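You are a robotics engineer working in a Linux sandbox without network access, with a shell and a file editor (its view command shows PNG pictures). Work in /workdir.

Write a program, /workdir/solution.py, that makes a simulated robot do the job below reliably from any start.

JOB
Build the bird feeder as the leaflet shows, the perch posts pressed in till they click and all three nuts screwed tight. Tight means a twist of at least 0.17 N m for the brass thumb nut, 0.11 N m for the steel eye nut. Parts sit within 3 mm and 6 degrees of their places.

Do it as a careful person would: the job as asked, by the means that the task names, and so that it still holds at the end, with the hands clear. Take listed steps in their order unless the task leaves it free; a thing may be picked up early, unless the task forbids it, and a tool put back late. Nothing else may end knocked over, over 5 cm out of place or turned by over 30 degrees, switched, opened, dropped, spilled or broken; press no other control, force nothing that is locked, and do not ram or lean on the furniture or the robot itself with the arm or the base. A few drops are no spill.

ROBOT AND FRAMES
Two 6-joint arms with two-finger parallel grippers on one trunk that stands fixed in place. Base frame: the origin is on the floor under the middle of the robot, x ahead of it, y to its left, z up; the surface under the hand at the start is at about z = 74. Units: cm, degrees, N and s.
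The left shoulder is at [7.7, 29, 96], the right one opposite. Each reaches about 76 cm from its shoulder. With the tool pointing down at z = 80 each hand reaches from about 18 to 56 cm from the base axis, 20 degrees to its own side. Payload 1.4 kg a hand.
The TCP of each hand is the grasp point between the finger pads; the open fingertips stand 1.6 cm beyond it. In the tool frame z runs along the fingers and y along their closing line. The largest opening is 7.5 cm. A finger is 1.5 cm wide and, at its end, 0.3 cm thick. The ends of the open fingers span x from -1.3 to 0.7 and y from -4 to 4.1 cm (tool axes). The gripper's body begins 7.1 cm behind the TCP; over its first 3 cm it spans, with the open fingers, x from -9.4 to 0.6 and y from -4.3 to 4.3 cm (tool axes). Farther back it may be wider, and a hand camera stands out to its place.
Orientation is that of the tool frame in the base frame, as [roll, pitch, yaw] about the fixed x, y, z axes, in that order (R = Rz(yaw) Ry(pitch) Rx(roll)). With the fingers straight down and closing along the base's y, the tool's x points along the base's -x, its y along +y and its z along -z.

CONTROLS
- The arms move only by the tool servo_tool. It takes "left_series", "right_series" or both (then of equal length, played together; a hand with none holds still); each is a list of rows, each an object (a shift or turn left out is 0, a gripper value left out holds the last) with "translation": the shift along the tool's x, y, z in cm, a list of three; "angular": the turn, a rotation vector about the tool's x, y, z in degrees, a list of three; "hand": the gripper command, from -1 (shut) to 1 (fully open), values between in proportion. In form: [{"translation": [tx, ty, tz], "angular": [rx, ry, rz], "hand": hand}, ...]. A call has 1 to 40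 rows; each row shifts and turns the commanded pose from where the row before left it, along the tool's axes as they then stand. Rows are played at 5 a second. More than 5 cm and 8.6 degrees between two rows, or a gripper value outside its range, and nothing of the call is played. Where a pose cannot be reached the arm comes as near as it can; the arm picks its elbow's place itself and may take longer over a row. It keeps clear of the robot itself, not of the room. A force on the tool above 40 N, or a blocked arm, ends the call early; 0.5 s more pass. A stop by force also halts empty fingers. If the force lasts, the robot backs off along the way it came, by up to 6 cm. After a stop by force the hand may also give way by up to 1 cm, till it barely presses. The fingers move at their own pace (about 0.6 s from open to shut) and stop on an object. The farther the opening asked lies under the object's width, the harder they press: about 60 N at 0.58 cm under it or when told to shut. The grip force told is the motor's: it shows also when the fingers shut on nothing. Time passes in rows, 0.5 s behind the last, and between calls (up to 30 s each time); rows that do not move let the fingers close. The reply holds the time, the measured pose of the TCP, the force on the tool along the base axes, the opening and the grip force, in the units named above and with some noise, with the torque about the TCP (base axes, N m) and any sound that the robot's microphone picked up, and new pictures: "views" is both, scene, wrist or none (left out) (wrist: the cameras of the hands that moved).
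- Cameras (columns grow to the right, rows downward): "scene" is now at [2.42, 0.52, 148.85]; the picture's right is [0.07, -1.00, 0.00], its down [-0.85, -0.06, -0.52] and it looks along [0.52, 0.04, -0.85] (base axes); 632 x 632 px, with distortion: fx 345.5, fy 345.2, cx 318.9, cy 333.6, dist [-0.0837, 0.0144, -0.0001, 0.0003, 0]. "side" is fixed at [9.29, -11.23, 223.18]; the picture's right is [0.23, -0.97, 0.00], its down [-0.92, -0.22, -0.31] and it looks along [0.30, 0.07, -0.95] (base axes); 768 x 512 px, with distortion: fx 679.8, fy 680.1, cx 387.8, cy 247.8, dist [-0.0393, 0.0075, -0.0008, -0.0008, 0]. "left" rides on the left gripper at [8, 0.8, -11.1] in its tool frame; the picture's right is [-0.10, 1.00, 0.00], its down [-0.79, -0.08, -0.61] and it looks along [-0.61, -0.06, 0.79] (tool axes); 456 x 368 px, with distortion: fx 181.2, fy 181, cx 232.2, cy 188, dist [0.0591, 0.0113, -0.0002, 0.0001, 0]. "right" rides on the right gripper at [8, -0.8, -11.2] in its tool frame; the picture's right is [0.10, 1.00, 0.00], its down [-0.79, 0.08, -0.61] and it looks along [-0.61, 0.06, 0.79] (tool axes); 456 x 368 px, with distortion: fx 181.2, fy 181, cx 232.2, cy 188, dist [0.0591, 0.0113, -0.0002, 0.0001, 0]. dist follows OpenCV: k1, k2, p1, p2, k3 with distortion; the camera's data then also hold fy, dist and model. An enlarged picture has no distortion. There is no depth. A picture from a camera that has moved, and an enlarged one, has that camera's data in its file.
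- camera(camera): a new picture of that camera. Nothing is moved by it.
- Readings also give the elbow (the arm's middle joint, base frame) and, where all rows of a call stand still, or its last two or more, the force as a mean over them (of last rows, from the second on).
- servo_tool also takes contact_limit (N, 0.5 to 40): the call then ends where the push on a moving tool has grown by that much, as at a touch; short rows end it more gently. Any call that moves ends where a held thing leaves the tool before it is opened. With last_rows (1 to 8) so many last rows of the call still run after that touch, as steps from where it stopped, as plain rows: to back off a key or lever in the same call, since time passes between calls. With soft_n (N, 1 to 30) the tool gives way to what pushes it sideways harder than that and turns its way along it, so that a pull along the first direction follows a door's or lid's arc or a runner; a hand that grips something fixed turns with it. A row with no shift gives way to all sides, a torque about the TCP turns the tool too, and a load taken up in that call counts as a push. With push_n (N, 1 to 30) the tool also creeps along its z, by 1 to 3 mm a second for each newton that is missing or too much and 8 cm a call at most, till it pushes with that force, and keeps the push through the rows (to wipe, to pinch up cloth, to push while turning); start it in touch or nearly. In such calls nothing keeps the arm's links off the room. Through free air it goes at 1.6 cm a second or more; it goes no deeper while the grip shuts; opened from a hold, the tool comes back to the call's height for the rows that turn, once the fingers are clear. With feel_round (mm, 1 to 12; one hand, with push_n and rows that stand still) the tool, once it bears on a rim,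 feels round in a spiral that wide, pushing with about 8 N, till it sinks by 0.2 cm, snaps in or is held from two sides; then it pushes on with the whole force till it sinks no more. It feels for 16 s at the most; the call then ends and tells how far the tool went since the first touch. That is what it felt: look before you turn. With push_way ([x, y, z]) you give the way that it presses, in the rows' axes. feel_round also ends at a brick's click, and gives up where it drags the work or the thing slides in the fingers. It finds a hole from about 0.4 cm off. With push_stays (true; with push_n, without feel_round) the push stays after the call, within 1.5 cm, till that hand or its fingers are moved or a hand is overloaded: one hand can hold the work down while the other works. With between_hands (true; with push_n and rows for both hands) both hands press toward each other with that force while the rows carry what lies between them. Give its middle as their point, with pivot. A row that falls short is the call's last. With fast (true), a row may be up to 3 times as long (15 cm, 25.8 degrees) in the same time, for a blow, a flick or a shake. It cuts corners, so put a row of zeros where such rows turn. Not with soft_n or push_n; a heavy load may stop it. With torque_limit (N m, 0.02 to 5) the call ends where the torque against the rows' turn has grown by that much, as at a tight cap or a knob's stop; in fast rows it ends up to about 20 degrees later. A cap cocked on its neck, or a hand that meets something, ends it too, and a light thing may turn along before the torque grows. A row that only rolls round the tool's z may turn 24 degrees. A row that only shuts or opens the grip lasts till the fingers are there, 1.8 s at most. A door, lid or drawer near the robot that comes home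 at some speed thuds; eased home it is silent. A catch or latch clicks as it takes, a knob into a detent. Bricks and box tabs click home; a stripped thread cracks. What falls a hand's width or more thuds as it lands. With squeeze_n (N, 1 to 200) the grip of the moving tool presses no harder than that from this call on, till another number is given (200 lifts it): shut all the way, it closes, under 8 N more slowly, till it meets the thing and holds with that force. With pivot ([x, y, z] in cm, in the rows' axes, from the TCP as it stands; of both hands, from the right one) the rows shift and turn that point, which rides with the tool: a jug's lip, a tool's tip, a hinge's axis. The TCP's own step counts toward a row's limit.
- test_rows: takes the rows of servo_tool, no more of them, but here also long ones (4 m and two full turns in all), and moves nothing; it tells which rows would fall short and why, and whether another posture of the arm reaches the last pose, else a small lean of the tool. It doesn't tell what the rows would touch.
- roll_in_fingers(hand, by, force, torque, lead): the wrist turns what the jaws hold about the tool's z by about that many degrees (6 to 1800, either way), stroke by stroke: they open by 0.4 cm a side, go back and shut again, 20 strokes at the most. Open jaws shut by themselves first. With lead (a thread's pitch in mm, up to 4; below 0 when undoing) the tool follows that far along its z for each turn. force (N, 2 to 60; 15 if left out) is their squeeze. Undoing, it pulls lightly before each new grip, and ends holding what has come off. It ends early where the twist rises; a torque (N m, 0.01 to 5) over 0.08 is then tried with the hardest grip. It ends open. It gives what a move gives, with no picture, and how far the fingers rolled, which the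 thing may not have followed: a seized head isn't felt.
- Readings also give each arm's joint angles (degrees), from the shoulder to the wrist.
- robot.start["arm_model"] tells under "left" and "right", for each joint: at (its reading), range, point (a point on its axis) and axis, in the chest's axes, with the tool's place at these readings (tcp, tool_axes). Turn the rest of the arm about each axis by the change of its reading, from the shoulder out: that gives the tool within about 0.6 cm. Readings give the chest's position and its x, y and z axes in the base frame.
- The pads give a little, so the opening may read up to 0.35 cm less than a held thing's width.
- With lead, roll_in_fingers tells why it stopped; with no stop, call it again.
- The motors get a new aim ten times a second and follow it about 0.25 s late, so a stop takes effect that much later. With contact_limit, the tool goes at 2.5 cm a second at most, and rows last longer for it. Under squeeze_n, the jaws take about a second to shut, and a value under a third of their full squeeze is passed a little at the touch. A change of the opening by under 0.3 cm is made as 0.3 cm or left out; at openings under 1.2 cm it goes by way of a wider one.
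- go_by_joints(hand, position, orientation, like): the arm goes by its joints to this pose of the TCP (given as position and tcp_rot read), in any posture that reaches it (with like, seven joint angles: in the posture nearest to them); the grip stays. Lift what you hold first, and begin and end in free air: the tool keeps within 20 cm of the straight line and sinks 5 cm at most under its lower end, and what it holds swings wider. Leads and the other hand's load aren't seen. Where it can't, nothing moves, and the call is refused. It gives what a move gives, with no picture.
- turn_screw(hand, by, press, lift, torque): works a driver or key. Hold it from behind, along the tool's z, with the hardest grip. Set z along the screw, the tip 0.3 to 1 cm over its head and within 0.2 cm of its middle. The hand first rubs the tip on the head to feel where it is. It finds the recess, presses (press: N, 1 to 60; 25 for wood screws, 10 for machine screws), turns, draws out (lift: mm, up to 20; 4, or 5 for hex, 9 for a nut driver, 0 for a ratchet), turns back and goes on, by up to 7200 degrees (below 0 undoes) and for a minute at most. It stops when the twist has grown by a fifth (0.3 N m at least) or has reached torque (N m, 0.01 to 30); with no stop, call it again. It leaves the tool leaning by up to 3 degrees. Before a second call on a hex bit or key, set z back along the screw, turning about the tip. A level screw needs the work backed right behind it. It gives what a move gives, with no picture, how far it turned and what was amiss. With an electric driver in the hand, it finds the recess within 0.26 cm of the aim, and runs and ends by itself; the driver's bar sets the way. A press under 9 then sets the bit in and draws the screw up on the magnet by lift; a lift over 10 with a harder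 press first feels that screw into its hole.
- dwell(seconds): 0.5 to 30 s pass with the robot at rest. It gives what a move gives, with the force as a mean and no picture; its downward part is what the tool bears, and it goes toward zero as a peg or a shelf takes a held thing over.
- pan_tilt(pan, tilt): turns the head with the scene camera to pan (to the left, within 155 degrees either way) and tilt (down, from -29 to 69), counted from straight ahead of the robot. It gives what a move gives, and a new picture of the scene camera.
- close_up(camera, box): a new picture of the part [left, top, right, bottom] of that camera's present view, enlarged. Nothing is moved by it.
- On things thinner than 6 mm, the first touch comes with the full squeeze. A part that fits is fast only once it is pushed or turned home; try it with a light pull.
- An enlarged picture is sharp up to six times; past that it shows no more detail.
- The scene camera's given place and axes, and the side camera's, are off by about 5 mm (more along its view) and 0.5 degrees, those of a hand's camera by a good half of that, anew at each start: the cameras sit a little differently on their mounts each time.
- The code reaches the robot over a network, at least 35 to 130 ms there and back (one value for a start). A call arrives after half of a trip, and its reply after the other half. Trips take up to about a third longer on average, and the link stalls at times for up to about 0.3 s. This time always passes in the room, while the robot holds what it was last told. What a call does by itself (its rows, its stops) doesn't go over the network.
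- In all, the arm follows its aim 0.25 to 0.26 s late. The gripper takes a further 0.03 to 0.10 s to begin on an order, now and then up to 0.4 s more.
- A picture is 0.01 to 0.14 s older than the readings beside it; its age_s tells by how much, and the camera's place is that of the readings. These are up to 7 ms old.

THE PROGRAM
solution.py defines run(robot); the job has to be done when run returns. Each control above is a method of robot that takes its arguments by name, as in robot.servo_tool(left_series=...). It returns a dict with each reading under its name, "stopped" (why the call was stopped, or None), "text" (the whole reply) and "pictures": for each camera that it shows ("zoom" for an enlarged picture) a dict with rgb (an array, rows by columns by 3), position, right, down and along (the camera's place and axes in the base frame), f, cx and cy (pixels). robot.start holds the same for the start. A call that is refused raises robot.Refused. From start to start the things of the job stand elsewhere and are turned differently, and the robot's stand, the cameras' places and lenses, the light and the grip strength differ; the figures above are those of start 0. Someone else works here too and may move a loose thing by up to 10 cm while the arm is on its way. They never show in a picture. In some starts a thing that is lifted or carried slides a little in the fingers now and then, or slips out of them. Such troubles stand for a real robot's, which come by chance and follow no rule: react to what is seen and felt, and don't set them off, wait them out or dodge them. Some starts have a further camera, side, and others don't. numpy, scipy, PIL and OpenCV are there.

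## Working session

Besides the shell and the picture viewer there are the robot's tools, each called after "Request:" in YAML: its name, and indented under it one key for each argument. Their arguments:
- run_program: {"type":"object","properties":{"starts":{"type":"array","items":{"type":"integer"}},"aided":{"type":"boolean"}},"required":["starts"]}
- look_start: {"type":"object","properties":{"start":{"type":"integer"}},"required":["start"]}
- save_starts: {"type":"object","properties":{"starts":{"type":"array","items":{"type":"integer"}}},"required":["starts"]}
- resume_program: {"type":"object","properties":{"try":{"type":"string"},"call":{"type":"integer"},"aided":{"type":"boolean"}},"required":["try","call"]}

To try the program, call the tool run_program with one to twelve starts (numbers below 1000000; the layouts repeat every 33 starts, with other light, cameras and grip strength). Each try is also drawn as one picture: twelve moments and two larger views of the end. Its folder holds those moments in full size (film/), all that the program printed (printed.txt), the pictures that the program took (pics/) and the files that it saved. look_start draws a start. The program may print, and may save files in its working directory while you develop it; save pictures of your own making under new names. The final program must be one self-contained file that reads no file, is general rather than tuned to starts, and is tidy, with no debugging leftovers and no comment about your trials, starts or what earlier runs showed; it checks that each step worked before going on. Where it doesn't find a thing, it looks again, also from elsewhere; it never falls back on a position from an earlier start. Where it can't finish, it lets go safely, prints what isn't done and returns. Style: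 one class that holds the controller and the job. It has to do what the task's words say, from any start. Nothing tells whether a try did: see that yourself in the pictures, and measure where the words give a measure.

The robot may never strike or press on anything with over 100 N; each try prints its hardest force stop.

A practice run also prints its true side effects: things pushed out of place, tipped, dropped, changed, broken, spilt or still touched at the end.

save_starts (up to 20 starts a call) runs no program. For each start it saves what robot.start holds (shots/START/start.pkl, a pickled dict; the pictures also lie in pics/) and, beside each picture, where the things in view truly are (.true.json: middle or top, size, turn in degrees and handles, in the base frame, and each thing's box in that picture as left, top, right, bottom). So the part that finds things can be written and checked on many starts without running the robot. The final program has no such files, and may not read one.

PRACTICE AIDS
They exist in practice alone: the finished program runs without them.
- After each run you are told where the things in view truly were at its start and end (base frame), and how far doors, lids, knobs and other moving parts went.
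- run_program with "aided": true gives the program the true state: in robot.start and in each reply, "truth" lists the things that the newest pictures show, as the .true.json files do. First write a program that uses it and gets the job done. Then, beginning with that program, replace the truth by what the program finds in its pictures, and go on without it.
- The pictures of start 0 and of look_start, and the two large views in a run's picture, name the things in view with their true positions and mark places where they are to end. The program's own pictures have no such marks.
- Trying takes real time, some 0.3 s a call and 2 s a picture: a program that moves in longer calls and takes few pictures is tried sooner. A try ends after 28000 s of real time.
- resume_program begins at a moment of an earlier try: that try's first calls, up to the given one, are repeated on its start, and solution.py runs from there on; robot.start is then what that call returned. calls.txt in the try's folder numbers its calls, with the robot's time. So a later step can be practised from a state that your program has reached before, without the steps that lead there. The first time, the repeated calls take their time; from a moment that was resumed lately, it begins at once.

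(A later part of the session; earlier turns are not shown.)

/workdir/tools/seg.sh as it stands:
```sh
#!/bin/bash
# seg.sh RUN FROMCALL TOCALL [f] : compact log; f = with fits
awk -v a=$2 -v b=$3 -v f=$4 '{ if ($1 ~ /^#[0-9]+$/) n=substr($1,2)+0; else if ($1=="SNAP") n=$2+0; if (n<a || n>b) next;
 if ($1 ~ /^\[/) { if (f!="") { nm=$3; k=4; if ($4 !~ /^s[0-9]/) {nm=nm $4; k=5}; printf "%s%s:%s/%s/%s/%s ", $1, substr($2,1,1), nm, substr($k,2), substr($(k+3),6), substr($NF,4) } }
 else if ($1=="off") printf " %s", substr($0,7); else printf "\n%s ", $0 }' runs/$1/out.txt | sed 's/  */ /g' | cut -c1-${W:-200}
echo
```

Request:
run_program:
  starts: [11,4,9,14]

```text
start 11: the program ran to its end; ended at 2143 s after 1635 calls; force stops 0; side effects: none; picture: runs/033_start11/film.png
truly, at the start (base frame, cm): feeder floor middle [43.9, -1.1, 82.5], turned -94.0 degrees; seed wedge middle [27.4, 14.7, 75.8], turned 86.0 degrees; steel seed pan middle [28.1, -8.6, 74.9], turned -94.0 degrees; blue water cup middle [33.1, -35.7, 75.5], turned -2.0 degrees; perch rail middle [33.5, 29.5, 74.5], turned -90.0 degrees; hopper end middle [54.2, -22.3, 80.8], turned -87.0 degrees; clear hopper pane middle [51.9, -33.0, 78.4], turned -87.0 degrees; steel seed pan middle [27.1, -24.0, 74.9], turned 52.0 degrees; blue water cup middle [31.3, -43.4, 75.5], turned 160.0 degrees; perch rail middle [47.8, 25.4, 74.5], turned -22.0 degrees; hopper end middle [55.3, -43.5, 80.8], turned 93.0 degrees; clear hopper pane middle [57.5, -32.8, 78.4], turned -87.0 degrees; green feeder roof middle [44.0, 45.0, 76.7], turned -92.0 degrees; hanger bar middle [27.7, 36.1, 74.8], turned -105.0 degrees; green perch post middle [46.2, -53.7, 74.8], turned 43.0 degrees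; green perch post middle [43.9, -47.8, 74.8], turned 141.0 degrees
truly, at the end (base frame, cm): feeder floor middle [40.4, 0.3, 82.5], turned -94.0 degrees; seed wedge middle [40.4, 0.2, 76.8], turned 86.0 degrees; steel seed pan middle [35.4, 0.5, 75.9], turned -94.0 degrees; blue water cup middle [41.2, 12.0, 76.5], turned -80.0 degrees; perch rail middle [32.2, 0.9, 78.3], turned -94.0 degrees; hopper end middle [40.9, 7.7, 81.2], turned -94.0 degrees; clear hopper pane middle [43.8, 0.0, 81.8], turned 86.0 degrees; steel seed pan middle [45.3, -0.1, 75.9], turned 86.0 degrees; blue water cup middle [39.6, -11.4, 76.5], turned -113.0 degrees; perch rail middle [48.6, -0.2, 78.3], turned -94.0 degrees; hopper end middle [40.0, -7.1, 81.2], turned 86.0 degrees; clear hopper pane middle [37.0, 0.4, 81.8], turned 86.0 degrees; green feeder roof middle [40.4, 0.2, 86.5], turned 86.0 degrees; hanger bar middle [40.4, 0.4, 90.1], turned 86.0 degrees; green perch post middle [31.5, -9.1, 77.1], turned 115.0 degrees; green perch post middle [49.2, 9.7, 77.1], turned 104.0 degrees

start 4: the program ran to its end; ended at 1042 s after 896 calls; force stops 0; side effects: gr pane0 is still touched; picture: runs/033_start4/film.png
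truly, at the start (base frame, cm): feeder floor middle [48.5, 5.5, 82.5], turned -90.0 degrees; seed wedge middle [32.7, 12.3, 75.8], turned -112.0 degrees; steel seed pan middle [33.1, -6.2, 74.9], turned -102.0 degrees; blue water cup middle [42.5, -37.5, 75.5], turned 143.0 degrees; perch rail middle [38.4, 35.1, 74.5], turned -82.0 degrees; hopper end middle [56.9, -15.9, 80.8], turned -88.0 degrees; clear hopper pane middle [54.4, -26.6, 78.4], turned -88.0 degrees; steel seed pan middle [33.8, -21.1, 74.9], turned -87.0 degrees; blue water cup middle [32.8, -32.0, 75.5], turned -36.0 degrees; perch rail middle [45.4, 33.7, 74.5], turned -91.0 degrees; hopper end middle [57.6, -37.1, 80.8], turned 92.0 degrees; clear hopper pane middle [60.0, -26.4, 78.4], turned -88.0 degrees; green feeder roof middle [60.0, 38.3, 76.7], turned 94.0 degrees; hanger bar middle [31.7, 35.4, 74.8], turned -87.0 degrees; green perch post middle [66.2, 5.4, 74.8], turned -134.0 degrees; green perch post middle [35.9, -41.9, 74.8], turned 98.0 degrees
truly, at the end (base frame, cm): feeder floor middle [40.5, 4.6, 82.5], turned -90.0 degrees; seed wedge middle [40.6, 4.6, 76.8], turned -90.0 degrees; steel seed pan middle [45.5, 4.7, 75.9], turned -90.0 degrees; blue water cup middle [40.5, 16.4, 76.5], turned 53.0 degrees; perch rail middle [32.4, 4.6, 78.3], turned -90.0 degrees; hopper end middle [40.5, 12.0, 81.2], turned -89.0 degrees; clear hopper pane middle [42.5, 2.2, 89.7], turned -88.0 degrees; steel seed pan middle [35.6, 4.7, 75.9], turned -90.0 degrees; blue water cup middle [40.5, -7.1, 76.5], turned -6.0 degrees; perch rail middle [48.8, 4.7, 78.3], turned -90.0 degrees; hopper end middle [40.6, -2.7, 81.2], turned 90.0 degrees; clear hopper pane middle [37.2, 4.6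, 81.8], turned -90.0 degrees; green feeder roof middle [60.0, 38.3, 76.7], turned 94.0 degrees; hanger bar middle [31.7, 35.4, 74.8], turned -87.0 degrees; green perch post middle [48.7, 14.7, 77.1], turned 73.0 degrees; green perch post middle [32.4, -5.4, 77.1], turned 148.0 degrees

start 9: the program ran to its end; ended at 1699 s after 1378 calls; force stops 0; side effects: none; picture: runs/033_start9/film.png
truly, at the start (base frame, cm): feeder floor middle [48.6, 10.4, 82.5], turned -89.0 degrees; seed wedge middle [32.8, 15.2, 75.8], turned 101.0 degrees; steel seed pan middle [32.0, -1.6, 74.9], turned 97.0 degrees; blue water cup middle [31.6, -27.4, 75.5], turned -45.0 degrees; perch rail middle [29.0, 41.9, 74.5], turned 86.0 degrees; hopper end middle [56.4, -10.8, 80.8], turned -89.0 degrees; clear hopper pane middle [53.8, -21.4, 78.4], turned -89.0 degrees; steel seed pan middle [30.1, -15.3, 74.9], turned -91.0 degrees; blue water cup middle [35.7, -43.1, 75.5], turned -118.0 degrees; perch rail middle [46.2, 40.1, 74.5], turned -81.0 degrees; hopper end middle [56.9, -32.0, 80.8], turned 91.0 degrees; clear hopper pane middle [59.4, -21.3, 78.4], turned -89.0 degrees; green feeder roof middle [64.4, 45.0, 76.7], turned -4.0 degrees; hanger bar middle [34.5, 47.4, 74.8], turned -95.0 degrees; green perch post middle [66.0, -8.4, 74.8], turned 177.0 degrees; green perch post middle [36.6, -18.3, 74.8], turned 65.0 degrees
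truly, at the end (base frame, cm): feeder floor middle [38.7, 5.7, 82.5], turned -89.0 degrees; seed wedge middle [38.7, 5.7, 76.8], turned 91.0 degrees; steel seed pan middle [33.8, 5.5, 75.9], turned 91.0 degrees; blue water cup middle [39.0, -6.1, 76.5], turned -15.0 degrees; perch rail middle [30.5, 5.5, 78.3], turned -89.0 degrees; hopper end middle [38.6, 13.0, 81.2], turned -88.0 degrees; clear hopper pane middle [42.1, 5.8, 81.8], turned -89.0 degrees; steel seed pan middle [43.5, 5.7, 75.9], turned -89.0 degrees; blue water cup middle [38.5, 17.4, 76.5], turned -57.0 degrees; perch rail middle [46.9, 5.8, 78.3], turned -89.0 degrees; hopper end middle [38.9, -1.7, 81.2], turned 91.0 degrees; clear hopper pane middle [35.4, 5.6, 81.8], turned -89.0 degrees; green feeder roof middle [38.8, 5.7, 86.5], turned -89.0 degrees; hanger bar middle [38.7, 5.7, 90.1], turned 91.0 degrees; green perch post middle [47.2, -4.1, 77.1], turned -151.0 degrees; green perch post middle [30.3, 15.5, 77.1], turned 89.0 degrees

start 14: the program ran to its end; ended at 1876 s after 1490 calls; force stops 0; side effects: none; picture: runs/033_start14/film.png
truly, at the start (base frame, cm): feeder floor middle [49.3, 1.9, 82.5], turned -88.0 degrees; seed wedge middle [33.5, 9.5, 75.8], turned 92.0 degrees; steel seed pan middle [32.7, -5.1, 74.9], turned -94.0 degrees; blue water cup middle [50.3, -46.5, 75.5], turned 4.0 degrees; perch rail middle [38.0, 30.7, 74.5], turned -80.0 degrees; hopper end middle [59.4, -18.4, 80.8], turned -94.0 degrees; clear hopper pane middle [55.8, -28.7, 78.4], turned -94.0 degrees; steel seed pan middle [39.5, -24.1, 74.9], turned -95.0 degrees; blue water cup middle [38.8, -45.3, 75.5], turned -5.0 degrees; perch rail middle [44.2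, 34.6, 74.5], turned -94.0 degrees; hopper end middle [57.7, -39.5, 80.8], turned 86.0 degrees; clear hopper pane middle [61.3, -29.2, 78.4], turned -94.0 degrees; green feeder roof middle [60.5, 37.7, 76.7], turned -12.0 degrees; hanger bar middle [30.3, 39.1, 74.8], turned -87.0 degrees; green perch post middle [32.3, -43.1, 74.8], turned -156.0 degrees; green perch post middle [66.8, 0.0, 74.8], turned 173.0 degrees
truly, at the end (base frame, cm): feeder floor middle [40.2, 3.1, 82.5], turned -87.0 degrees; seed wedge middle [40.3, 3.0, 76.8], turned 93.0 degrees; steel seed pan middle [35.4, 2.7, 75.9], turned -87.0 degrees; blue water cup middle [39.5, 14.9, 76.5], turned -87.0 degrees; perch rail middle [32.1, 2.6, 78.3], turned -87.0 degrees; hopper end middle [39.8, 10.5, 81.2], turned -86.0 degrees; clear hopper pane middle [36.9, 2.8, 81.8], turned -87.0 degrees; steel seed pan middle [45.1, 3.4, 75.9], turned -87.0 degrees; blue water cup middle [41.0, -8.7, 76.5], turned 74.0 degrees; perch rail middle [48.4, 3.5, 78.3], turned 93.0 degrees; hopper end middle [40.7, -4.3, 81.2], turned 93.0 degrees; clear hopper pane middle [43.6, 3.4, 81.8], turned -87.0 degrees; green feeder roof middle [40.3, 3.0, 86.5], turned -87.0 degrees; hanger bar middle [40.2, 3.1, 90.1], turned 93.0 degrees; green perch post middle [32.6, -7.4, 77.1], turned -75.0 degrees; green perch post middle [31.5, 12.6, 77.1], turned 88.0 degrees
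```

```bash
cd /workdir; for s in 11 4 9 14; do echo == $s; grep -E "SETBACK|Stopped|Not done|built|undone|Traceback|Error" runs/033_start$s/out.txt | cut -c1-260; grep SNAP runs/033_start$s/out.txt | tail -1 | cut -c1-250; done; cat tmp/dry_bg.txt
```

```text
== 11
#485 601s SETBACK post 4 does not go in [('install', 2837), ('carry_out', 2261), ('deliver', 2268), ('fit_in', 2415), ('lead_in', 2378)]
#1001 1132s SETBACK out of reach [('install', 2837), ('carry_out', 2261), ('deliver', 2268), ('fit_in', 2411), ('start_nut', 2535), ('lift', 2105), ('insist', 2071)]
#1290 1534s SETBACK out of reach [('install', 2837), ('carry_out', 2261), ('deliver', 2268), ('fit_in', 2411), ('start_nut', 2535), ('lift', 2105), ('insist', 2071)]
#1377 1688s SETBACK list index out of range Traceback (most recent call last):
IndexError: list index out of range
#1463 1840s SETBACK list index out of range Traceback (most recent call last):
IndexError: list index out of range
#1549 1990s SETBACK list index out of range Traceback (most recent call last):
IndexError: list index out of range
#1635 2143s SETBACK list index out of range Traceback (most recent call last):
IndexError: list index out of range
Traceback (most recent call last):
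IndexError: list index out of range
Traceback (most recent call last):
AssertionError: enough
SNAP 1635 setback t=2143 wall 3309 cpu 229 {'servo_tool': 2238, 'pan_tilt': 2, 'close_up': 827, 'go_by_joints': 3}
== 4
#732 871s SETBACK out of reach [('install', 2837), ('carry_out', 2261), ('deliver', 2268), ('fit_in', 2415), ('lead_in', 2369), ('home_in', 2113), ('insist', 2071)]
#763 906s SETBACK the right arm is too short for a pose [('install', 2824), ('deliver', 2268), ('fit_in', 2415), ('lead_in', 2376), ('slide', 2099), ('nudge', 2094), ('commanded', 1319)]
#834 968s SETBACK pane 2 jams [('install', 2824), ('deliver', 2268), ('fit_in', 2416), ('lower', 2403)]
#866 1005s SETBACK the right arm is too short for a pose [('install', 2824), ('deliver', 2268), ('fit_in', 2415), ('lead_in', 2376), ('slide', 2099), ('nudge', 2094), ('commanded', 1319)]
#896 1040s SETBACK the right arm is too short for a pose [('install', 2824), ('deliver', 2268), ('fit_in', 2415), ('lead_in', 2376), ('slide', 2099), ('nudge', 2094), ('commanded', 1319)]
Traceback (most recent call last):
Traceback (most recent call last):
AssertionError: enough
SNAP 896 setback t=1040 wall 1655 cpu 121 {'servo_tool': 986, 'pan_tilt': 2, 'close_up': 529, 'go_by_joints': 3}
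== 9
#362 466s SETBACK the left arm is too short for a pose [('install', 2837), ('carry_out', 2258), ('pick', 2170), ('close_on', 2144), ('glide', 1324), ('commanded', 1319)]
#379 492s SETBACK post 2 is not where it was [('install', 2837), ('carry_out', 2258), ('pick', 2170), ('close_on', 2145), ('make_sure', 2125)]
The bird feeder is built.
SNAP 1376 ('put_back', ()) t=1693 wall 2754 cpu 177 {'servo_tool': 1883, 'pan_tilt': 2, 'close_up': 672, 'go_by_joints': 5}
== 14
#550 680s SETBACK stopped in row 5 (right hand): the held thing left the tool; the commanded pose is now the measured one [('install', 2837), ('carry_out', 2258), ('pick', 2177), ('lift_out', 2200), ('lift', 2105), ('insist', 2071)]
#553 688s SETBACK a part slipped out of the fingers [('recover', 2864), ('take_stock', 1496), ('park', 2081), ('go', 2057), ('play', 1287)]
#888 1020s SETBACK out of reach [('install', 2837), ('carry_out', 2261), ('deliver', 2268), ('fit_in', 2411), ('start_nut', 2535), ('lift', 2105), ('insist', 2071)]
#1169 1393s SETBACK out of reach [('install', 2837), ('carry_out', 2261), ('deliver', 2268), ('fit_in', 2411), ('start_nut', 2535), ('lift', 2105), ('insist', 2071)]
#1250 1513s SETBACK list index out of range Traceback (most recent call last):
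IndexError: list index out of range
#1330 1635s SETBACK list index out of range Traceback (most recent call last):
IndexError: list index out of range
#1410 1755s SETBACK list index out of range Traceback (most recent call last):
IndexError: list index out of range
#1490 1876s SETBACK list index out of range Traceback (most recent call last):
IndexError: list index out of range
Traceback (most recent call last):
IndexError: list index out of range
Traceback (most recent call last):
AssertionError: enough
SNAP 1490 setback t=1876 wall 2906 cpu 208 {'servo_tool': 1915, 'pan_tilt': 1, 'close_up': 764, 'go_by_joints': 4}

START 7 [37. 5.]: post 2 right 3.8 w1.6t10s0; hunt post 4; thumb 2 right 2.1 w2.5t0s0; calls 474 pics 449;
START 8 [43. 3.]: post 1 right 3.0 w1.6t0s0; post 2 left 8.0 w4.0t45s0; post 2 left 3.3 w1.6t40s0; post 4 right 7.5 w1.6t0s15; post 4 left 3.5 w1.6t40s0; cup 2 right 1.4 w4.8t25s0; thumb 1 right 2.7 w2.5t0s0; calls 610 pics 538;
START 9 [48. 10.]: drag floor [-10. -5. 0.] ; post 4 right 3.5 w1.6t0s0; post 1 right 4.8 w1.6t30s0; None; drag rack [ 0. -6. 0.] ; cup 2 right 0.6 w4.8t0s0; None; drag rack [-5. 0. 0.] ; thumb 2 left 3.2 w2.5t30s0; drag rack [4.99 5.99 0. ] ; calls 589 pics 535;
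START 17 [47. 0.]: drag floor [-6. -1. 0.] ; post 2 left 3.6 w1.6t10s0; post 1 right 3.8 w1.6t0s0; post 3 right 3.5 w1.6t0s0; post 4 right 6.1 w1.6t40s8; end 1 right 1.2 w1.8t10s0; end 2 right 1.5 w1.8t10s0; thumb 2 right 9.7 w2.5t0s0; thumb 2 right 9.6 w2.5t0s0; thumb 2 right 9.7 w2.5t0s0; thumb 2 left 9.6 w2.5t0s0; thumb 2 left 9.7 w2.5t0s0; SETBACK thumb 2 cannot be brought to its place ; thumb 2 right 9.8 w2.5t0s0; thumb 2 right 9.7 w2.5t0s0; thumb 2 right 9.8 w2.5t0s0; thumb 2 right 9.7 w2.5t0s0; thumb 2 left 9.7 w2.5t0s0; SETBACK thumb 2 cannot be brought to its place ; thumb 2 left 10.0
START 18 [43. -2.]: drag floor [-2. -1. 0.] ; post 4 right 3.5 w1.6t20s0; post 3 right 3.0 w1.6t0s0; post 2 right 4.2 w1.6t0s0; post 1 right 3.5 w1.6t40s0; hunt thumb 2; calls 464 pics 451;
START 19 [49. 4.]: drag floor [-9. -1. 0.] ; post 1 right 9.5 w4.0t35s8; None; drag rack [0. 3. 0.] ; post 4 right 14.2 w1.6t50s33; post 4 left 3.3 w1.6t40s0; thumb 1 right 2.7 w2.5t0s0; calls 556 pics 511;
START 0 [54. 11.]: drag floor [-3. 0. 0.] ; drag floor [-7. -1. 0.] ; post 4 left 8.8 w1.6t45s30; None; drag rack [-1.5 0. 0. ] ; post 3 right 11.2 w1.6t30s21; post 3 left 3.8 w1.6t40s0; cup 1 right 0.4 w4.8t5s0; calls 565 pics 515;
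START 3 [38. -2.]: hunt pan 2; post 3 right 3.1 w1.6t5s0; post 2 right 4.4 w1.6t15s0; post 1 right 12.4 w4.0t40s0; post 1 left 4.7 w1.6t10s0; hunt post 4; calls 483 pics 450;
START 4 [49. 6.]: drag floor [-8. -1. 0.] ; post 4 right 8.5 w1.6t35s33; cup 1 right 0.3 w4.8t0s0; thumb 2 right 4.9 w2.5t45s0; calls 514 pics 483;
START 11 [44. -1.]: hunt pan 2; drag floor [-3. 1. 0.] ; post 3 right 3.5 w1.6t0s0; post 2 right 3.0 w1.6t5s0; post 1 right 4.0 w1.6t0s0; post 4 right 10.6 w1.6t50s21; post 4 left 3.3 w1.6t40s0; thumb 2 right 3.8 w2.5t30s0; calls 587 pics 515;
START 14 [49. 2.]: pan 2 right 3.0 w4.0t0s0; drag floor [-9. 1. 0.] ; post 4 right 4.5 w1.6t15s0; None; drag rack [ 0. 10. 0.] ; post 2 right 7.5 w4.0t45s0; post 2 right 3.3 w1.6t40s0; thumb 2 left 3.6 w2.5t40s0; drag rack [ 0.03 -10. 0. ] ; calls 563 pics 519;
START 15 [50. 4.]: drag floor [-9. -1. 0.] ; post 3 right 3.5 w1.6t0s0; post 2 right 5.5 w1.6t15s0; post 4 right 9.2 w1.6t35s21; cup 1 right 0.3 w4.8t0s0; None; drag rack [-5. 3. 0.] ; thumb 2 right 5.1 w2.5t40s0; drag rack [ 5. -3. 0.] ; calls 644 pics 563;
```

View /workdir/runs/033_start9/film.png

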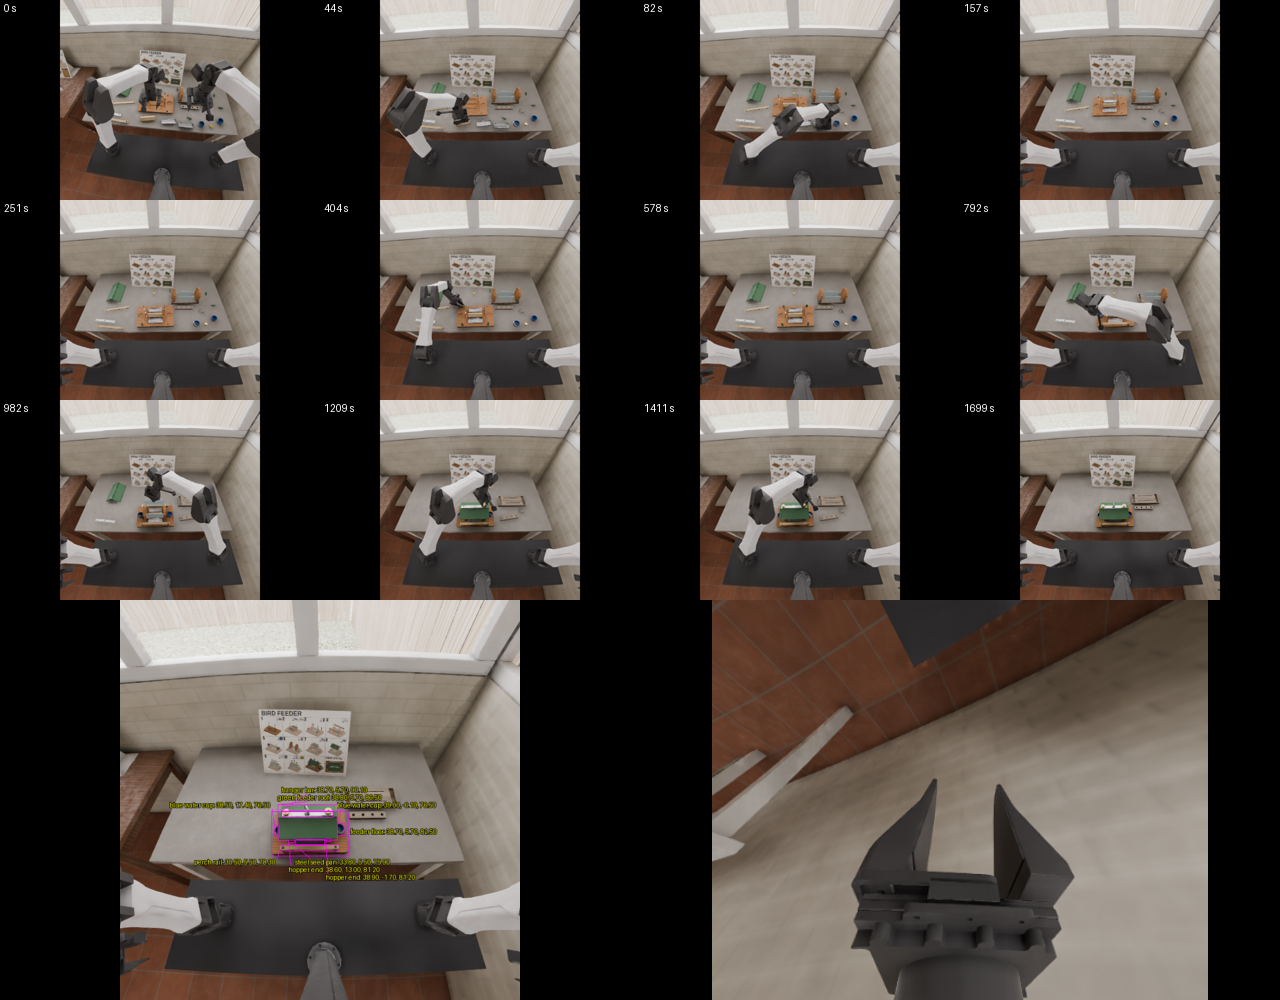

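```bash
cd /workdir && grep -n -A14 "SETBACK list index" runs/033_start14/out.txt | head -20 | cut -c1-200; echo; awk '/MOVE eye/{f=1} f' runs/033_start9/out.txt | grep -vE "^\s+\[|^\s+off" | cut -c1-200 | head -90
```

```text
1615:#1250 1513s SETBACK list index out of range Traceback (most recent call last):
1616-  File "/workdir/dev/core.py", line 2876, in persist
1617-    task(*arguments)
1618-    ~~~~^^^^^^^^^^^^
1619-  File "/workdir/dev/core.py", line 2826, in install
1620-    self.hunt([n for n in THINGS if kind(n) == sort and n not in self.seat])
1621-    ~~~~~~~~~^^^^^^^^^^^^^^^^^^^^^^^^^^^^^^^^^^^^^^^^^^^^^^^^^^^^^^^^^^^^^^^
1622-  File "/workdir/dev/core.py", line 1562, in hunt
1623-    raise Trouble(f'no {kind(names[0])} is to be seen')
1624-                             ~~~~~^^^
1625-IndexError: list index out of range
1626-
1627-SNAP 1250 setback t=1513 wall 2431 cpu 163 {'servo_tool': 1633, 'pan_tilt': 1, 'close_up': 614, 'go_by_joints': 4}
1628-   [1053] scene floor s0.89 n197 part0.32 moved0.01 odd0
1629-   [1054] scene roof s0.81 n269 part0.71 moved0.02 odd0
--
1720:#1330 1635s SETBACK list index out of range Traceback (most recent call last):
1721-  File "/workdir/dev/core.py", line 2876, in persist
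1722-    task(*arguments)
1723-    ~~~~^^^^^^^^^^^^

#1175 1419s MOVE eye right RELAY cost 2.2 w2.0 slant 0 grasp [ 0.   -0.98  0.17  0.    0.77  0.31]
#1184 1435s before closing [ 0.11  0.02  0.05 -0.01  0.01 -0.  ] [-0.8, -0.7, 0.2]
#1185 1436s closed 1.92 2.0
#1187 1438s in hand [ 0.46 -0.06 -0.01 -4.08 -0.3   0.23]
#1187 1438s relay 4.5 0.66 [[ 0.38  0.76 -0.53]
#1187 1438s carry eye zmax 89
#1199 1456s before closing [-0.07 -0.03 -0.06 -0.   -0.    0.01] [0.9, 0.3, -0.5]
#1200 1458s closed 0.62 0.66
#1204 1467s in hand [ 0.05 -0.02 -0.01 -0.23  0.76 -0.37]
#1205 1467s carry eye zmax 99
#1231 1495s swung None 117 -117 [1.4, -1.1, 0.8] [0.01, -0.02, 0.03] 0.62
#1235 1500s swung None -118 117 [1.9, -1.8, 0.3] [0.01, -0.03, 0.03] 4.32
SNAP 1236 ('install', ('eye',)) t=1501 wall 2422 cpu 165 {'servo_tool': 1614, 'pan_tilt': 2, 'close_up': 620, 'go_by_joints': 4}
#1236 1501s stroke left 0 117.5
#1242 1506s swung None 118 63 [-2.3, 1.1, -0.7] [0.01, -0.01, 0.01] 4.32
#1246 1512s swung None 63 -117 [0.3, 0.1, 4.3] [-0.05, 0.05, 0.04] 0.68
#1248 1516s swung None -117 62 [3.2, -1.5, -0.1] [0.02, 0.01, 0.03] 4.27
#1252 1522s swung None 62 -117 [2.2, -0.9, 1.4] [-0.06, 0.08, 0.05] 0.65
#1254 1526s swung None -117 63 [-0.4, 0.7, -0.4] [0.05, -0.04, -0.05] 4.27
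#1258 1532s swung None 63 -117 [3.6, -2.2, 0.6] [-0.03, 0.05, 0.03] 0.65
#1260 1535s swung None -117 63 [2.1, -1.3, 0.5] [0.01, -0.01, 0.01] 4.24
#1264 1542s swung None 64 -117 [4.2, -0.4, 0.1] [-0.02, 0.14, 0.02] 0.65
#1266 1545s swung None -117 62 [1.9, -1.0, 1.1] [-0.01, 0.04, 0.01] 4.24
#1270 1551s swung None 62 -117 [1.4, 0.1, 1.9] [-0.1, 0.04, 0.04] 0.65
#1272 1555s swung None -117 63 [0.1, 0.1, 1.0] [0.04, 0.0, -0.06] 4.24
#1276 1561s swung None 63 -117 [1.9, 0.2, 0.9] [-0.05, 0.07, 0.09] 0.65
#1278 1564s swung None -117 62 [-1.4, 1.1, -0.6] [0.01, -0.02, -0.02] 4.24
#1282 1571s swung None 62 -117 [2.8, -0.5, 1.2] [-0.01, 0.1, 0.05] 0.65
#1284 1574s swung None -117 64 [3.2, -1.1, 0.3] [0.02, -0.03, -0.03] 4.24
#1288 1580s swung None 64 -117 [2.4, -1.5, 1.8] [-0.04, 0.18, 0.05] 0.65
#1290 1584s swung None -117 62 [1.6, -2.2, -0.3] [0.03, 0.02, 0.0] 4.24
#1294 1590s swung None 62 -117 [0.0, 1.7, -0.7] [-0.05, 0.06, 0.04] 0.65
#1296 1594s swung None -117 64 [2.8, -1.1, 0.7] [0.01, 0.01, -0.02] 4.24
#1300 1600s swung None 64 -117 [2.7, -2.1, 0.9] [-0.04, 0.15, 0.05] 0.65
#1302 1604s swung None -117 62 [0.0, 0.3, -0.6] [0.07, -0.01, -0.02] 4.24
#1306 1610s swung None 62 -117 [-0.2, 2.3, -2.0] [-0.06, -0.05, 0.01] 0.65
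#1308 1614s swung None -117 63 [2.2, -1.4, 0.9] [-0.02, -0.03, -0.03] 4.24
#1312 1620s swung stopped in row 9 (left hand): the torque grew by the amount asked; the commanded pose is now the measured one 64 -114 [-0.7, 1.0, -1.0] [0.04, 0.01, -0.09] 0.65
#1314 1624s swung None -114 66 [2.7, -1.4, 1.1] [0.02, 0.0, -0.04] 4.24
#1318 1628s swung stopped in row 3 (left hand): the torque grew by the amount asked; the commanded pose is now the measured one 66 63 [1.1, -1.6, 1.8] [0.05, -0.01, 0.04] 0.62
#1319 1629s swung stopped in row 3 (left hand): the torque grew by the amount asked; the commanded pose is now the measured one 63 62 [1.1, -0.2, 2.0] [-0.01, 0.03, 0.06] 0.62
#1321 1631s swung None 62 117 [1.7, -1.4, 1.8] [0.0, 0.03, -0.02] 4.32
SNAP 1322 ('fasten', ('eye',)) t=1632 wall 2658 cpu 171 {'servo_tool': 1816, 'pan_tilt': 2, 'close_up': 649, 'go_by_joints': 4}
missing []
SNAP 1333 ('take_stock', ()) t=1638 wall 2674 cpu 174 {'servo_tool': 1820, 'pan_tilt': 2, 'close_up': 658, 'go_by_joints': 5}
#1333 1638s drag rack [2.69 5.81 0.  ] ('rack', 'right', np.float64(2.524005109233766))
#1343 1657s before closing [-0.02  0.06  0.08  0.    0.   -0.  ] [-3.1, 0.4, 0.5]
#1344 1658s closed 0.84 0.86
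#1346 1660s dragged [ 55.18 -24.58  73.97] 90.99956327185882 [-5.3, -0.3, 0.8]
#1348 1662s dragged [ 56.19 -22.14  73.98] 90.93424113629894 [3.3, -2.1, 2.2]
#1362 1675s before closing [ 0.01 -0.11  0.02  0.   -0.   -0.  ] [-1.8, 0.4, 0.5]
#1363 1677s closed 3.35 3.4
#1365 1678s in hand [-0.01  0.02  0.01 -0.15  0.3  -0.39]
#1365 1678s carry holder zmax 82
#1372 1689s put [ 0.01  0.07 -0.09 -0.    0.   -0.  ] [-0.2, -0.5, 0.1]
SNAP 1376 ('put_back', ()) t=1693 wall 2754 cpu 177 {'servo_tool': 1883, 'pan_tilt': 2, 'close_up': 672, 'go_by_joints': 5}
The bird feeder is built.
```

```bash
cd /workdir && cat src/50_move.py
```

```text
    # ------------------------------------------------------------ travelling

    def go(self, hand, goal, opening=None):
        """Takes an arm through free air to some joint readings; with a load it goes low and slowly."""
        self.anchor(hand)
        name = self.held(hand)
        load = None if name is None else apply(self.value[name], self.shape(name)['points'])
        skip = [n for n in self.things if name and name in (n, self.parent[n])]
        trip = hand, self.angles[hand], goal, max(self.width[hand], opening or 0), self.obstacles(skip, OTHER[hand]), load
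        passing = name and self.low_route(*trip)
        self.note('route', name, passing)
        for margin in (2.8, 2.2, 1.6, 1.2, 0.8):
            passing = passing or self.route(*trip, margin)
        if not passing:
            raise Trouble(f'the {hand} arm finds no free way')
        self.insist(self.play({hand: self.joint_way(hand, passing, 2.6 if name else 4.7)}, opening))

    def anchor(self, hand):
        """Rows count from the commanded pose, which a stop shifts unseen; a move by joints sets it anew."""
        if hand in self.adrift:
            self.adrift.discard(hand)
            T = self.reading[hand]
            with contextlib.suppress(Trouble):
                self.call('go_by_joints', hand=hand, position=T[:3, 3].tolist(), like=self.reply[hand + '_joint angles'],
                          orientation=Rotation.from_matrix(T[:3, :3]).as_euler('xyz', degrees=True).tolist())
                self.command[hand] = T

    def insist(self, trouble):
        if trouble:
            raise Trouble(trouble)

    def travel(self, hand, T, opening=None):
        goal = self.angles_for(hand, T)
        if joint_room(goal) < 0:
            raise Trouble(f'the {hand} arm cannot reach a pose')
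        self.go(hand, goal, opening)

    def park(self, hand):
        if np.abs(self.angles[hand] - PARK).max() > 3:
            self.go(hand, PARK)

    def hover(self, hand, T, heights, opening=None):
        """Travels to the first of some heights above a pose that is within reach."""
        height = next((z for z in heights if joint_room(self.angles_for(hand, raised(T, z))) > 2), heights[-1])
        self.travel(hand, raised(T, height), opening)

    def grip(self, hand, opening, force=None):
        """Opens or shuts the fingers with the arm at rest."""
        self.play({hand: [self.command[hand]]}, opening, **({} if force is None else dict(squeeze_n=force)))

    def nudge(self, hand, T, length=2.0, gain=1.0, **options):
        """Moves the tool toward the true pose T by adding a share of what is missing to the present command."""
        aim = self.command[hand] @ step(gain * delta(self.reading[hand], self.commanded(hand, T)))
        return self.play({hand: straight(self.command[hand], aim, length, 5)}, **options)

    def slide(self, hand, way, length, **options):
        """Shifts the tool by a vector of the room, in rows of some length."""
        return self.nudge(hand, shift(*way) @ self.pose(hand), length, **options)

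    def lift(self, hand, height=4.0):
        """Raises the tool by some height, or as much of it as the arm can."""
        heights = [z for z in np.linspace(height, 0.5, 12) if joint_room(self.angles_for(hand, shift(0, 0, z) @ self.pose(hand))) > -3]
        if heights:
            self.insist(self.slide(hand, heights[0] * UP, 1.0))

    def home_in(self, hand, goal, tolerance, tries=4):
        """Nudges the tool to the true pose goal() until it is near enough."""
        for _ in range(tries):
            far, turned = apart(self.pose(hand), goal())
            if far + 0.05 * turned < tolerance:
                break
            self.insist(self.nudge(hand, goal(), gain=0.7))

    # ------------------------------------------------------------ handling parts

    def make_sure(self, hand, name, planned):
        """Checks that a thing that a hand is about to take is still near the pose that was planned with."""
        seen = [self.inspect(hand, name)]
        if not seen[0]:
            seen.append(self.inspect('scene', name))
        if False in seen and True not in seen:
            if name not in self.seat and name not in HOLLOW and not self.carrier(name):
                self.forget(name)
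            raise Trouble(f'{name} is not where it was')
        middle = self.shape(name)['middle']
        if np.linalg.norm(apply(self.pose(name), middle) - apply(planned, middle)) > 1.5:
            raise Trouble(f'{name} has been moved')

    def close_on(self, move):
        """Brings the open fingers round a thing, by sight, and shuts them."""
        hand, name, width, planned = move['hand'], move['name'], move['width'], self.pose(move['name'])

        def tool(height=0.0):
            return raised(self.pose(name) @ move['reach'], height)

        if not self.carrier(name):
            self.park(OTHER[hand])
        wider = np.minimum(move['opening'] + np.array([1.2, 0.5, 0]) * (name not in HOLLOW), 7.5)
        fingers, body = self.clearances(hand, np.array([tool()] * 3), wider, self.obstacles((), OTHER[hand]))
        self.hover(hand, tool(), (6, 5, 4), wider[np.argmax((fingers > fingers[2] - 0.02) & (body > min(body[2], 1.5) - 0.02))])
        self.look_around(hand)
        self.make_sure(hand, name, planned)
        self.insist(self.glide(hand, tool(1.8)))
        self.make_sure(hand, name, planned)
        self.home_in(hand, lambda: tool(1.8), 0.22, 2)
        back = (tool(1) - tool())[:3, 3]
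        free = back @ self.reply[hand + '_force']
        self.insist(self.slide(hand, tool(0.08)[:3, 3] - self.pose(hand)[:3, 3], 0.3))
        self.inspect(hand, name)
        for _ in range(2):
            if back @ self.reply[hand + '_force'] > free + 5:
                self.insist(self.slide(hand, 0.25 * back, 0.3))
                break
            self.home_in(hand, tool, 0.18, 1)
        self.note('before closing', np.round(delta(self.pose(hand), tool()), 2), self.reply[hand + '_force'])
        for left in (2, 1, 0):
            self.grip(hand, 0, SQUEEZE.get(kind(name), 45))
            self.note('closed', self.width[hand], width)
            if self.width[hand] < width + 0.1 or not left:
                break
            self.grip(hand, self.width[hand] + 0.6)
        if self.width[hand] < 0.55 * width - 0.1:
            raise Trouble(f'the fingers missed {name}')
        self.pinch[hand] = self.width[hand]

    def pick(self, move):
        """Takes a part from where it lies, or out of the other hand."""
        hand, name, giver = move['hand'], move['name'], self.carrier(move['name'])
        self.close_on(move)
        self.take_hold(hand, name, move['grasp'], apart(move['grasp'], move['reach'])[1], -0.45 < self.width[hand] - move['width'] < 0.1)
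        if giver:
            self.grip(giver, max(self.width[giver] + 0.8, 1.25))
            self.insist(self.glide(giver, self.pose(giver) @ shift(0, 0, -4), 1.0))
            self.park(giver)
        else:
            self.lift_out(hand)
        if self.inspect(hand, name) is False and not self.inspect('scene', name):
            raise Trouble(f'{name} sits badly in the fingers')
        self.note('in hand', np.round(delta(move['grasp'], inv(self.value[name])) * [1, 1, 1, 57, 57, 57], 2))

    def hand_over(self, giver):
        """Passes a part to the other hand, which takes it as the feeder needs it."""
        name = self.held(giver)
        move = self.best_relay(name, giver, inv(self.value[name]), self.width[giver])
        if not move:
            raise Trouble(f'{name} sits badly in the fingers')
        self.note('relay', round(move['cost'], 1), move['width'], move['meeting'][:3, 2:].T, move['grasp'][:3, 2:].T)
        self.travel(giver, move['meeting'])
        self.inspect(giver, name)
        self.pick(move)

    def lift_out(self, hand):
        """Raises a hand, so far that what it holds comes clear of any rod or groove."""
        name, height = self.held(hand), 4.0
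        for place in PLACES[kind(name)].poses if name and kind(name) in PLACES else ():
            off = (inv(self.pose('floor')) @ self.pose(name) - place)[:3, 3]
            if np.hypot(*off[:2]) < 2:
                height = max(height, PLACES[kind(name)].rises[0] + 1.5 - off[2])
        self.lift(hand, height)

    def take_hold(self, hand, name, grasp, slant, square):
        """Tells the filter that the fingers have shut on a thing, which centres and mostly squares it."""
        self.attach(name, hand)
        A, pitch = adjoint(grasp), (1 if kind(name) == 'thumb' else 5) + slant
        self.loosen(name, A @ spread((0.05 + slant / 60, 0.5, 0.04 + slant / 100), (5 + slant, pitch / 6, 8 + slant)) @ A.T)
        across = [1, 3, 5]

        def linearise():
            held = self.value[name] @ grasp
            return (adjoint(inv(grasp)) @ self.rates(name, hand))[across], delta(held, np.eye(4))[across]

        self.update(*linearise(), (spread(0.03, 0.6) if square else spread(0.2, 20))[across][:, across], 3, linearise)

    def let_go(self, hand, parent):
        name = self.held(hand)
        self.grip(hand, max(self.width[hand] + 0.5, 1.25))
        self.attach(name, parent)
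        self.loosen(name, spread((0.1, 0.1, 0.2), 1.5))

    def destination(self, hand, goal):
        """The best of a goal's poses for a part as it now sits in the fingers, or None."""
        name = self.held(hand)
        for height in (0.35, 0.1):
            higher = dict(goal, poses=shift(0, 0, height) @ goal['poses'])
            found = self.cheapest(np.zeros(1), [self.leaving(name, hand, inv(self.value[name])[None], np.array([self.width[hand]]), higher, True)])
            if found:
                return goal['poses'][found[2][0]]
        return None

    def lay(self, name, rest, near):
        """Tells the filter that a thing lies on the table as in the pose `rest`, close to another pose."""
        middle, R = self.shape(name)['middle'], near[:3, :3] @ rest[:3, :3].T
        T = turn(2, heading((R[0, 0] + R[1, 1], R[1, 0] - R[0, 1]))) @ rest
        T[:2, 3] += (apply(near, middle) - apply(T, middle))[:2]
        self.enter(name, T, level_spread(T, middle, 0.4, 6))

    def put_down(self, hand, T):
        name = self.held(hand)

        def tool(height=0.0):
            return shift(0, 0, height) @ T @ inv(self.value[name])

        self.hover(hand, tool(), (4, 3, 2))
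        self.look_around(hand)
        self.inspect(hand, name)
        self.insist(self.glide(hand, tool(0.5)))
        self.home_in(hand, lambda: tool(0.5), 0.25, 2)
        self.insist(self.slide(hand, (tool(-0.12)[2, 3] - self.pose(hand)[2, 3]) * UP, 0.15))
        self.note('put', np.round(delta(self.pose(name), T), 2), self.reply[hand + '_force'])
        self.let_go(hand, None)
        self.grip(hand, min(self.width[hand] + 0.7, 7.5))
        self.lay(name, T, self.pose(name))
        self.lift(hand)
        self.make_sure(hand, name, self.pose(name))

    def carry_out(self, move):
        self.pick(move)
        if move.get('relayed'):
            self.hand_over(move['hand'])
        self.deliver(move['name'], move['goal'])

    def deliver(self, name, goal):
        hand = self.carrier(name)
        target = self.destination(hand, goal)
        if target is None:
            raise Trouble(f'{name} sits badly in the fingers')
        (self.fit_in if goal['fits'] else self.put_down)(hand, target)
```

```bash
cd /workdir && tools/seg.sh 033_start14 880 892 | cut -c1-420; tools/seg.sh 033_start11 997 1003 | cut -c1-420; sed -n 225,327p src/30_class.py
```

```text
#883 1014s swung None 103 -102 [-3.2, -2.4, 0.3] [-0.03, -0.05, 0.06] 2.34 off [-0.11 -0.02 0.48]
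#887 1018s swung None -102 103 [-2.2, -2.2, -0.9] [0.01, -0.03, -0.01] 3.35 
#888 1020s SETBACK out of reach [('install', 2837), ('carry_out', 2261), ('deliver', 2268), ('fit_in', 2411), ('start_nut', 2535), ('lift', 2105), ('insist', 2071)] 
SNAP 888 setback t=1020 wall 1582 cpu 120 {'servo_tool': 990, 'pan_tilt': 1, 'close_up': 455, 'go_by_joints': 0} 
missing [] 


#1000 1131s swung None -118 117 [-2.0, -1.7, -1.2] [0.03, -0.03, 0.01] 3.34 
#1001 1132s SETBACK out of reach [('install', 2837), ('carry_out', 2261), ('deliver', 2268), ('fit_in', 2411), ('start_nut', 2535), ('lift', 2105), ('insist', 2071)] 
SNAP 1001 setback t=1132 wall 1779 cpu 128 {'servo_tool': 1147, 'pan_tilt': 2, 'close_up': 489} 
missing [] 

            cov = A @ self.cov @ A.T
        T = inv(self.pose(eye)) @ T
        found = fit_pose(picture, shape, T, 2 * cov + spread(0.03, 0.1) + extra, self.screens(picture, name), self.rng)
        found['moved'] = np.linalg.norm(apply(found['pose'], shape['middle']) - apply(T, shape['middle']))
        found['colour'] = found['part'] = 0.0
        if found['score']:
            found['part'] = found['count'] / len(visible_edges(endless(picture), shape, found['pose'], NOTHING)[0])
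            inside = sample(tones(picture), found['inside'][None])[0] - self.table_tone[picture['camera']]
            found['colour'] = likeness(inside, shape['colour']).mean() if shape['colour'] else 1.0
        return found

    def edge_on(self, picture, name):
        """Whether a picture shows a pane so narrow that it tells nothing about its place within its own plane."""
        return kind(name) == 'pane' and abs(unit((inv(self.pose(name)) @ self.pose(self.eye(picture['camera'])))[:3, 3] - 4 * UP)[1]) < 0.2

    def accept(self, picture, name, found, flaws=0.0):
        info, pull = found['info'].copy(), found['pull'].copy()
        if kind(name) in ROUND:
            info[5, :] = info[:, 5] = pull[5] = 0
        noise = np.linalg.inv(info + np.linalg.inv(spread(20, 90)))
        flaws += spread((0.5, 0.01, 0.5), (0.03, 5, 0.03)) if self.edge_on(picture, name) else spread(0.01, 0.03)
        self.measure(name, self.eye(picture['camera']), found['pose'] @ step(noise @ pull), noise + flaws)

    # ------------------------------------------------------------ moving

    def ask(self, tool, **arguments):
        try:
            reply = getattr(self.robot, tool)(**arguments)
        except self.robot.Refused as refusal:
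            raise Trouble(f'the robot refused a call: {refusal}') from refusal
        self.clicks += any(said.startswith('heard') and 'snap' in said for said in reply['text'].splitlines())
        return reply

    def call(self, tool, **arguments):
        self.reply = self.ask(tool, **arguments)
        for h in SIDE:
            if h + '_position' in self.reply:
                self.arm_is_at(h, self.tool_reading(h))
                self.width[h] = self.reply[h + '_width']
        return self.reply

    def play(self, ways, opening=None, **options):
        """Plays commanded poses, a list for each hand; gives why it stopped, or None."""
        count = max(len(way) for way in ways.values())
        for first in range(0, count, 40):
            series, lines = {}, {}
            for h, way in ways.items():
                lines[h] = [self.command[h]] + (list(way) + [way[-1]] * count)[first:min(first + 40, count)]
                series[h + '_series'] = rows(lines[h][0], lines[h][1:])
                if opening is not None:
                    series[h + '_series'][0]['hand'] = float(np.clip(opening / 3.75 - 1, -1, 1))
            reply = self.call('servo_tool', **series, **options)
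            trouble = reply['stopped'] or ('out of reach' in reply['text'] and 'out of reach')
            for h, line in lines.items():
                if not trouble:
                    self.command[h] = line[-1]
                elif 'lies on the row' in reply['text']:
                    self.command[h] = nearest_on(line, self.reading[h])
                else:
                    self.command[h] = self.reading[h]
            if trouble:
                self.adrift.update(ways)
                return trouble
            if any(self.has_slipped(h) for h in ways):
                raise Trouble('a part slipped out of the fingers')
        return None

    def held(self, hand):
        return next((n for n in self.things if self.parent[n] == hand), None)

    def carrier(self, name):
        """The hand that a thing moves with, or None."""
        return name if name is None or name in SIDE else self.carrier(self.parent[name])

    def has_slipped(self, hand):
        return self.held(hand) is not None and self.width[hand] < min(0.4 * self.pinch[hand], 0.5)

    def joint_way(self, hand, waypoints, length=4.7, angle=8.2):
        """Commanded poses through some sets of joint readings, as few as the rows' limits allow."""
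        last, q = self.command[hand], joint_angles(hand, self.command[hand])
        q = self.angles[hand] if np.isnan(q).any() else q
        dense = []
        for goal in waypoints:
            dense += list(np.linspace(q, goal, 2 + int(3 * np.abs(goal - q).max()))[1:])
            q = goal
        poses, way = links(hand, np.array(dense))[-1], []
        for T, following in zip(poses[:-1], poses[1:]):
            turned = np.arccos(np.clip((np.sum(last[:3, :3] * following[:3, :3]) - 1) / 2, -1, 1)) / DEG
            if np.linalg.norm(following[:3, 3] - last[:3, 3]) > length or turned > angle:
                way.append(T)
                last = T
        return way + [poses[-1]]

    def commanded(self, hand, T):
        q = self.angles_for(hand, T)
        if np.isnan(q).any():
            raise Trouble(f'the {hand} arm is too short for a pose')
        return links(hand, q)[-1]

    def glide(self, hand, T, length=3.0, angle=6.0, **options):
        """Takes the tool straight to the true pose T."""
        return self.play({hand: straight(self.command[hand], self.commanded(hand, T), length, angle)}, **options)
```

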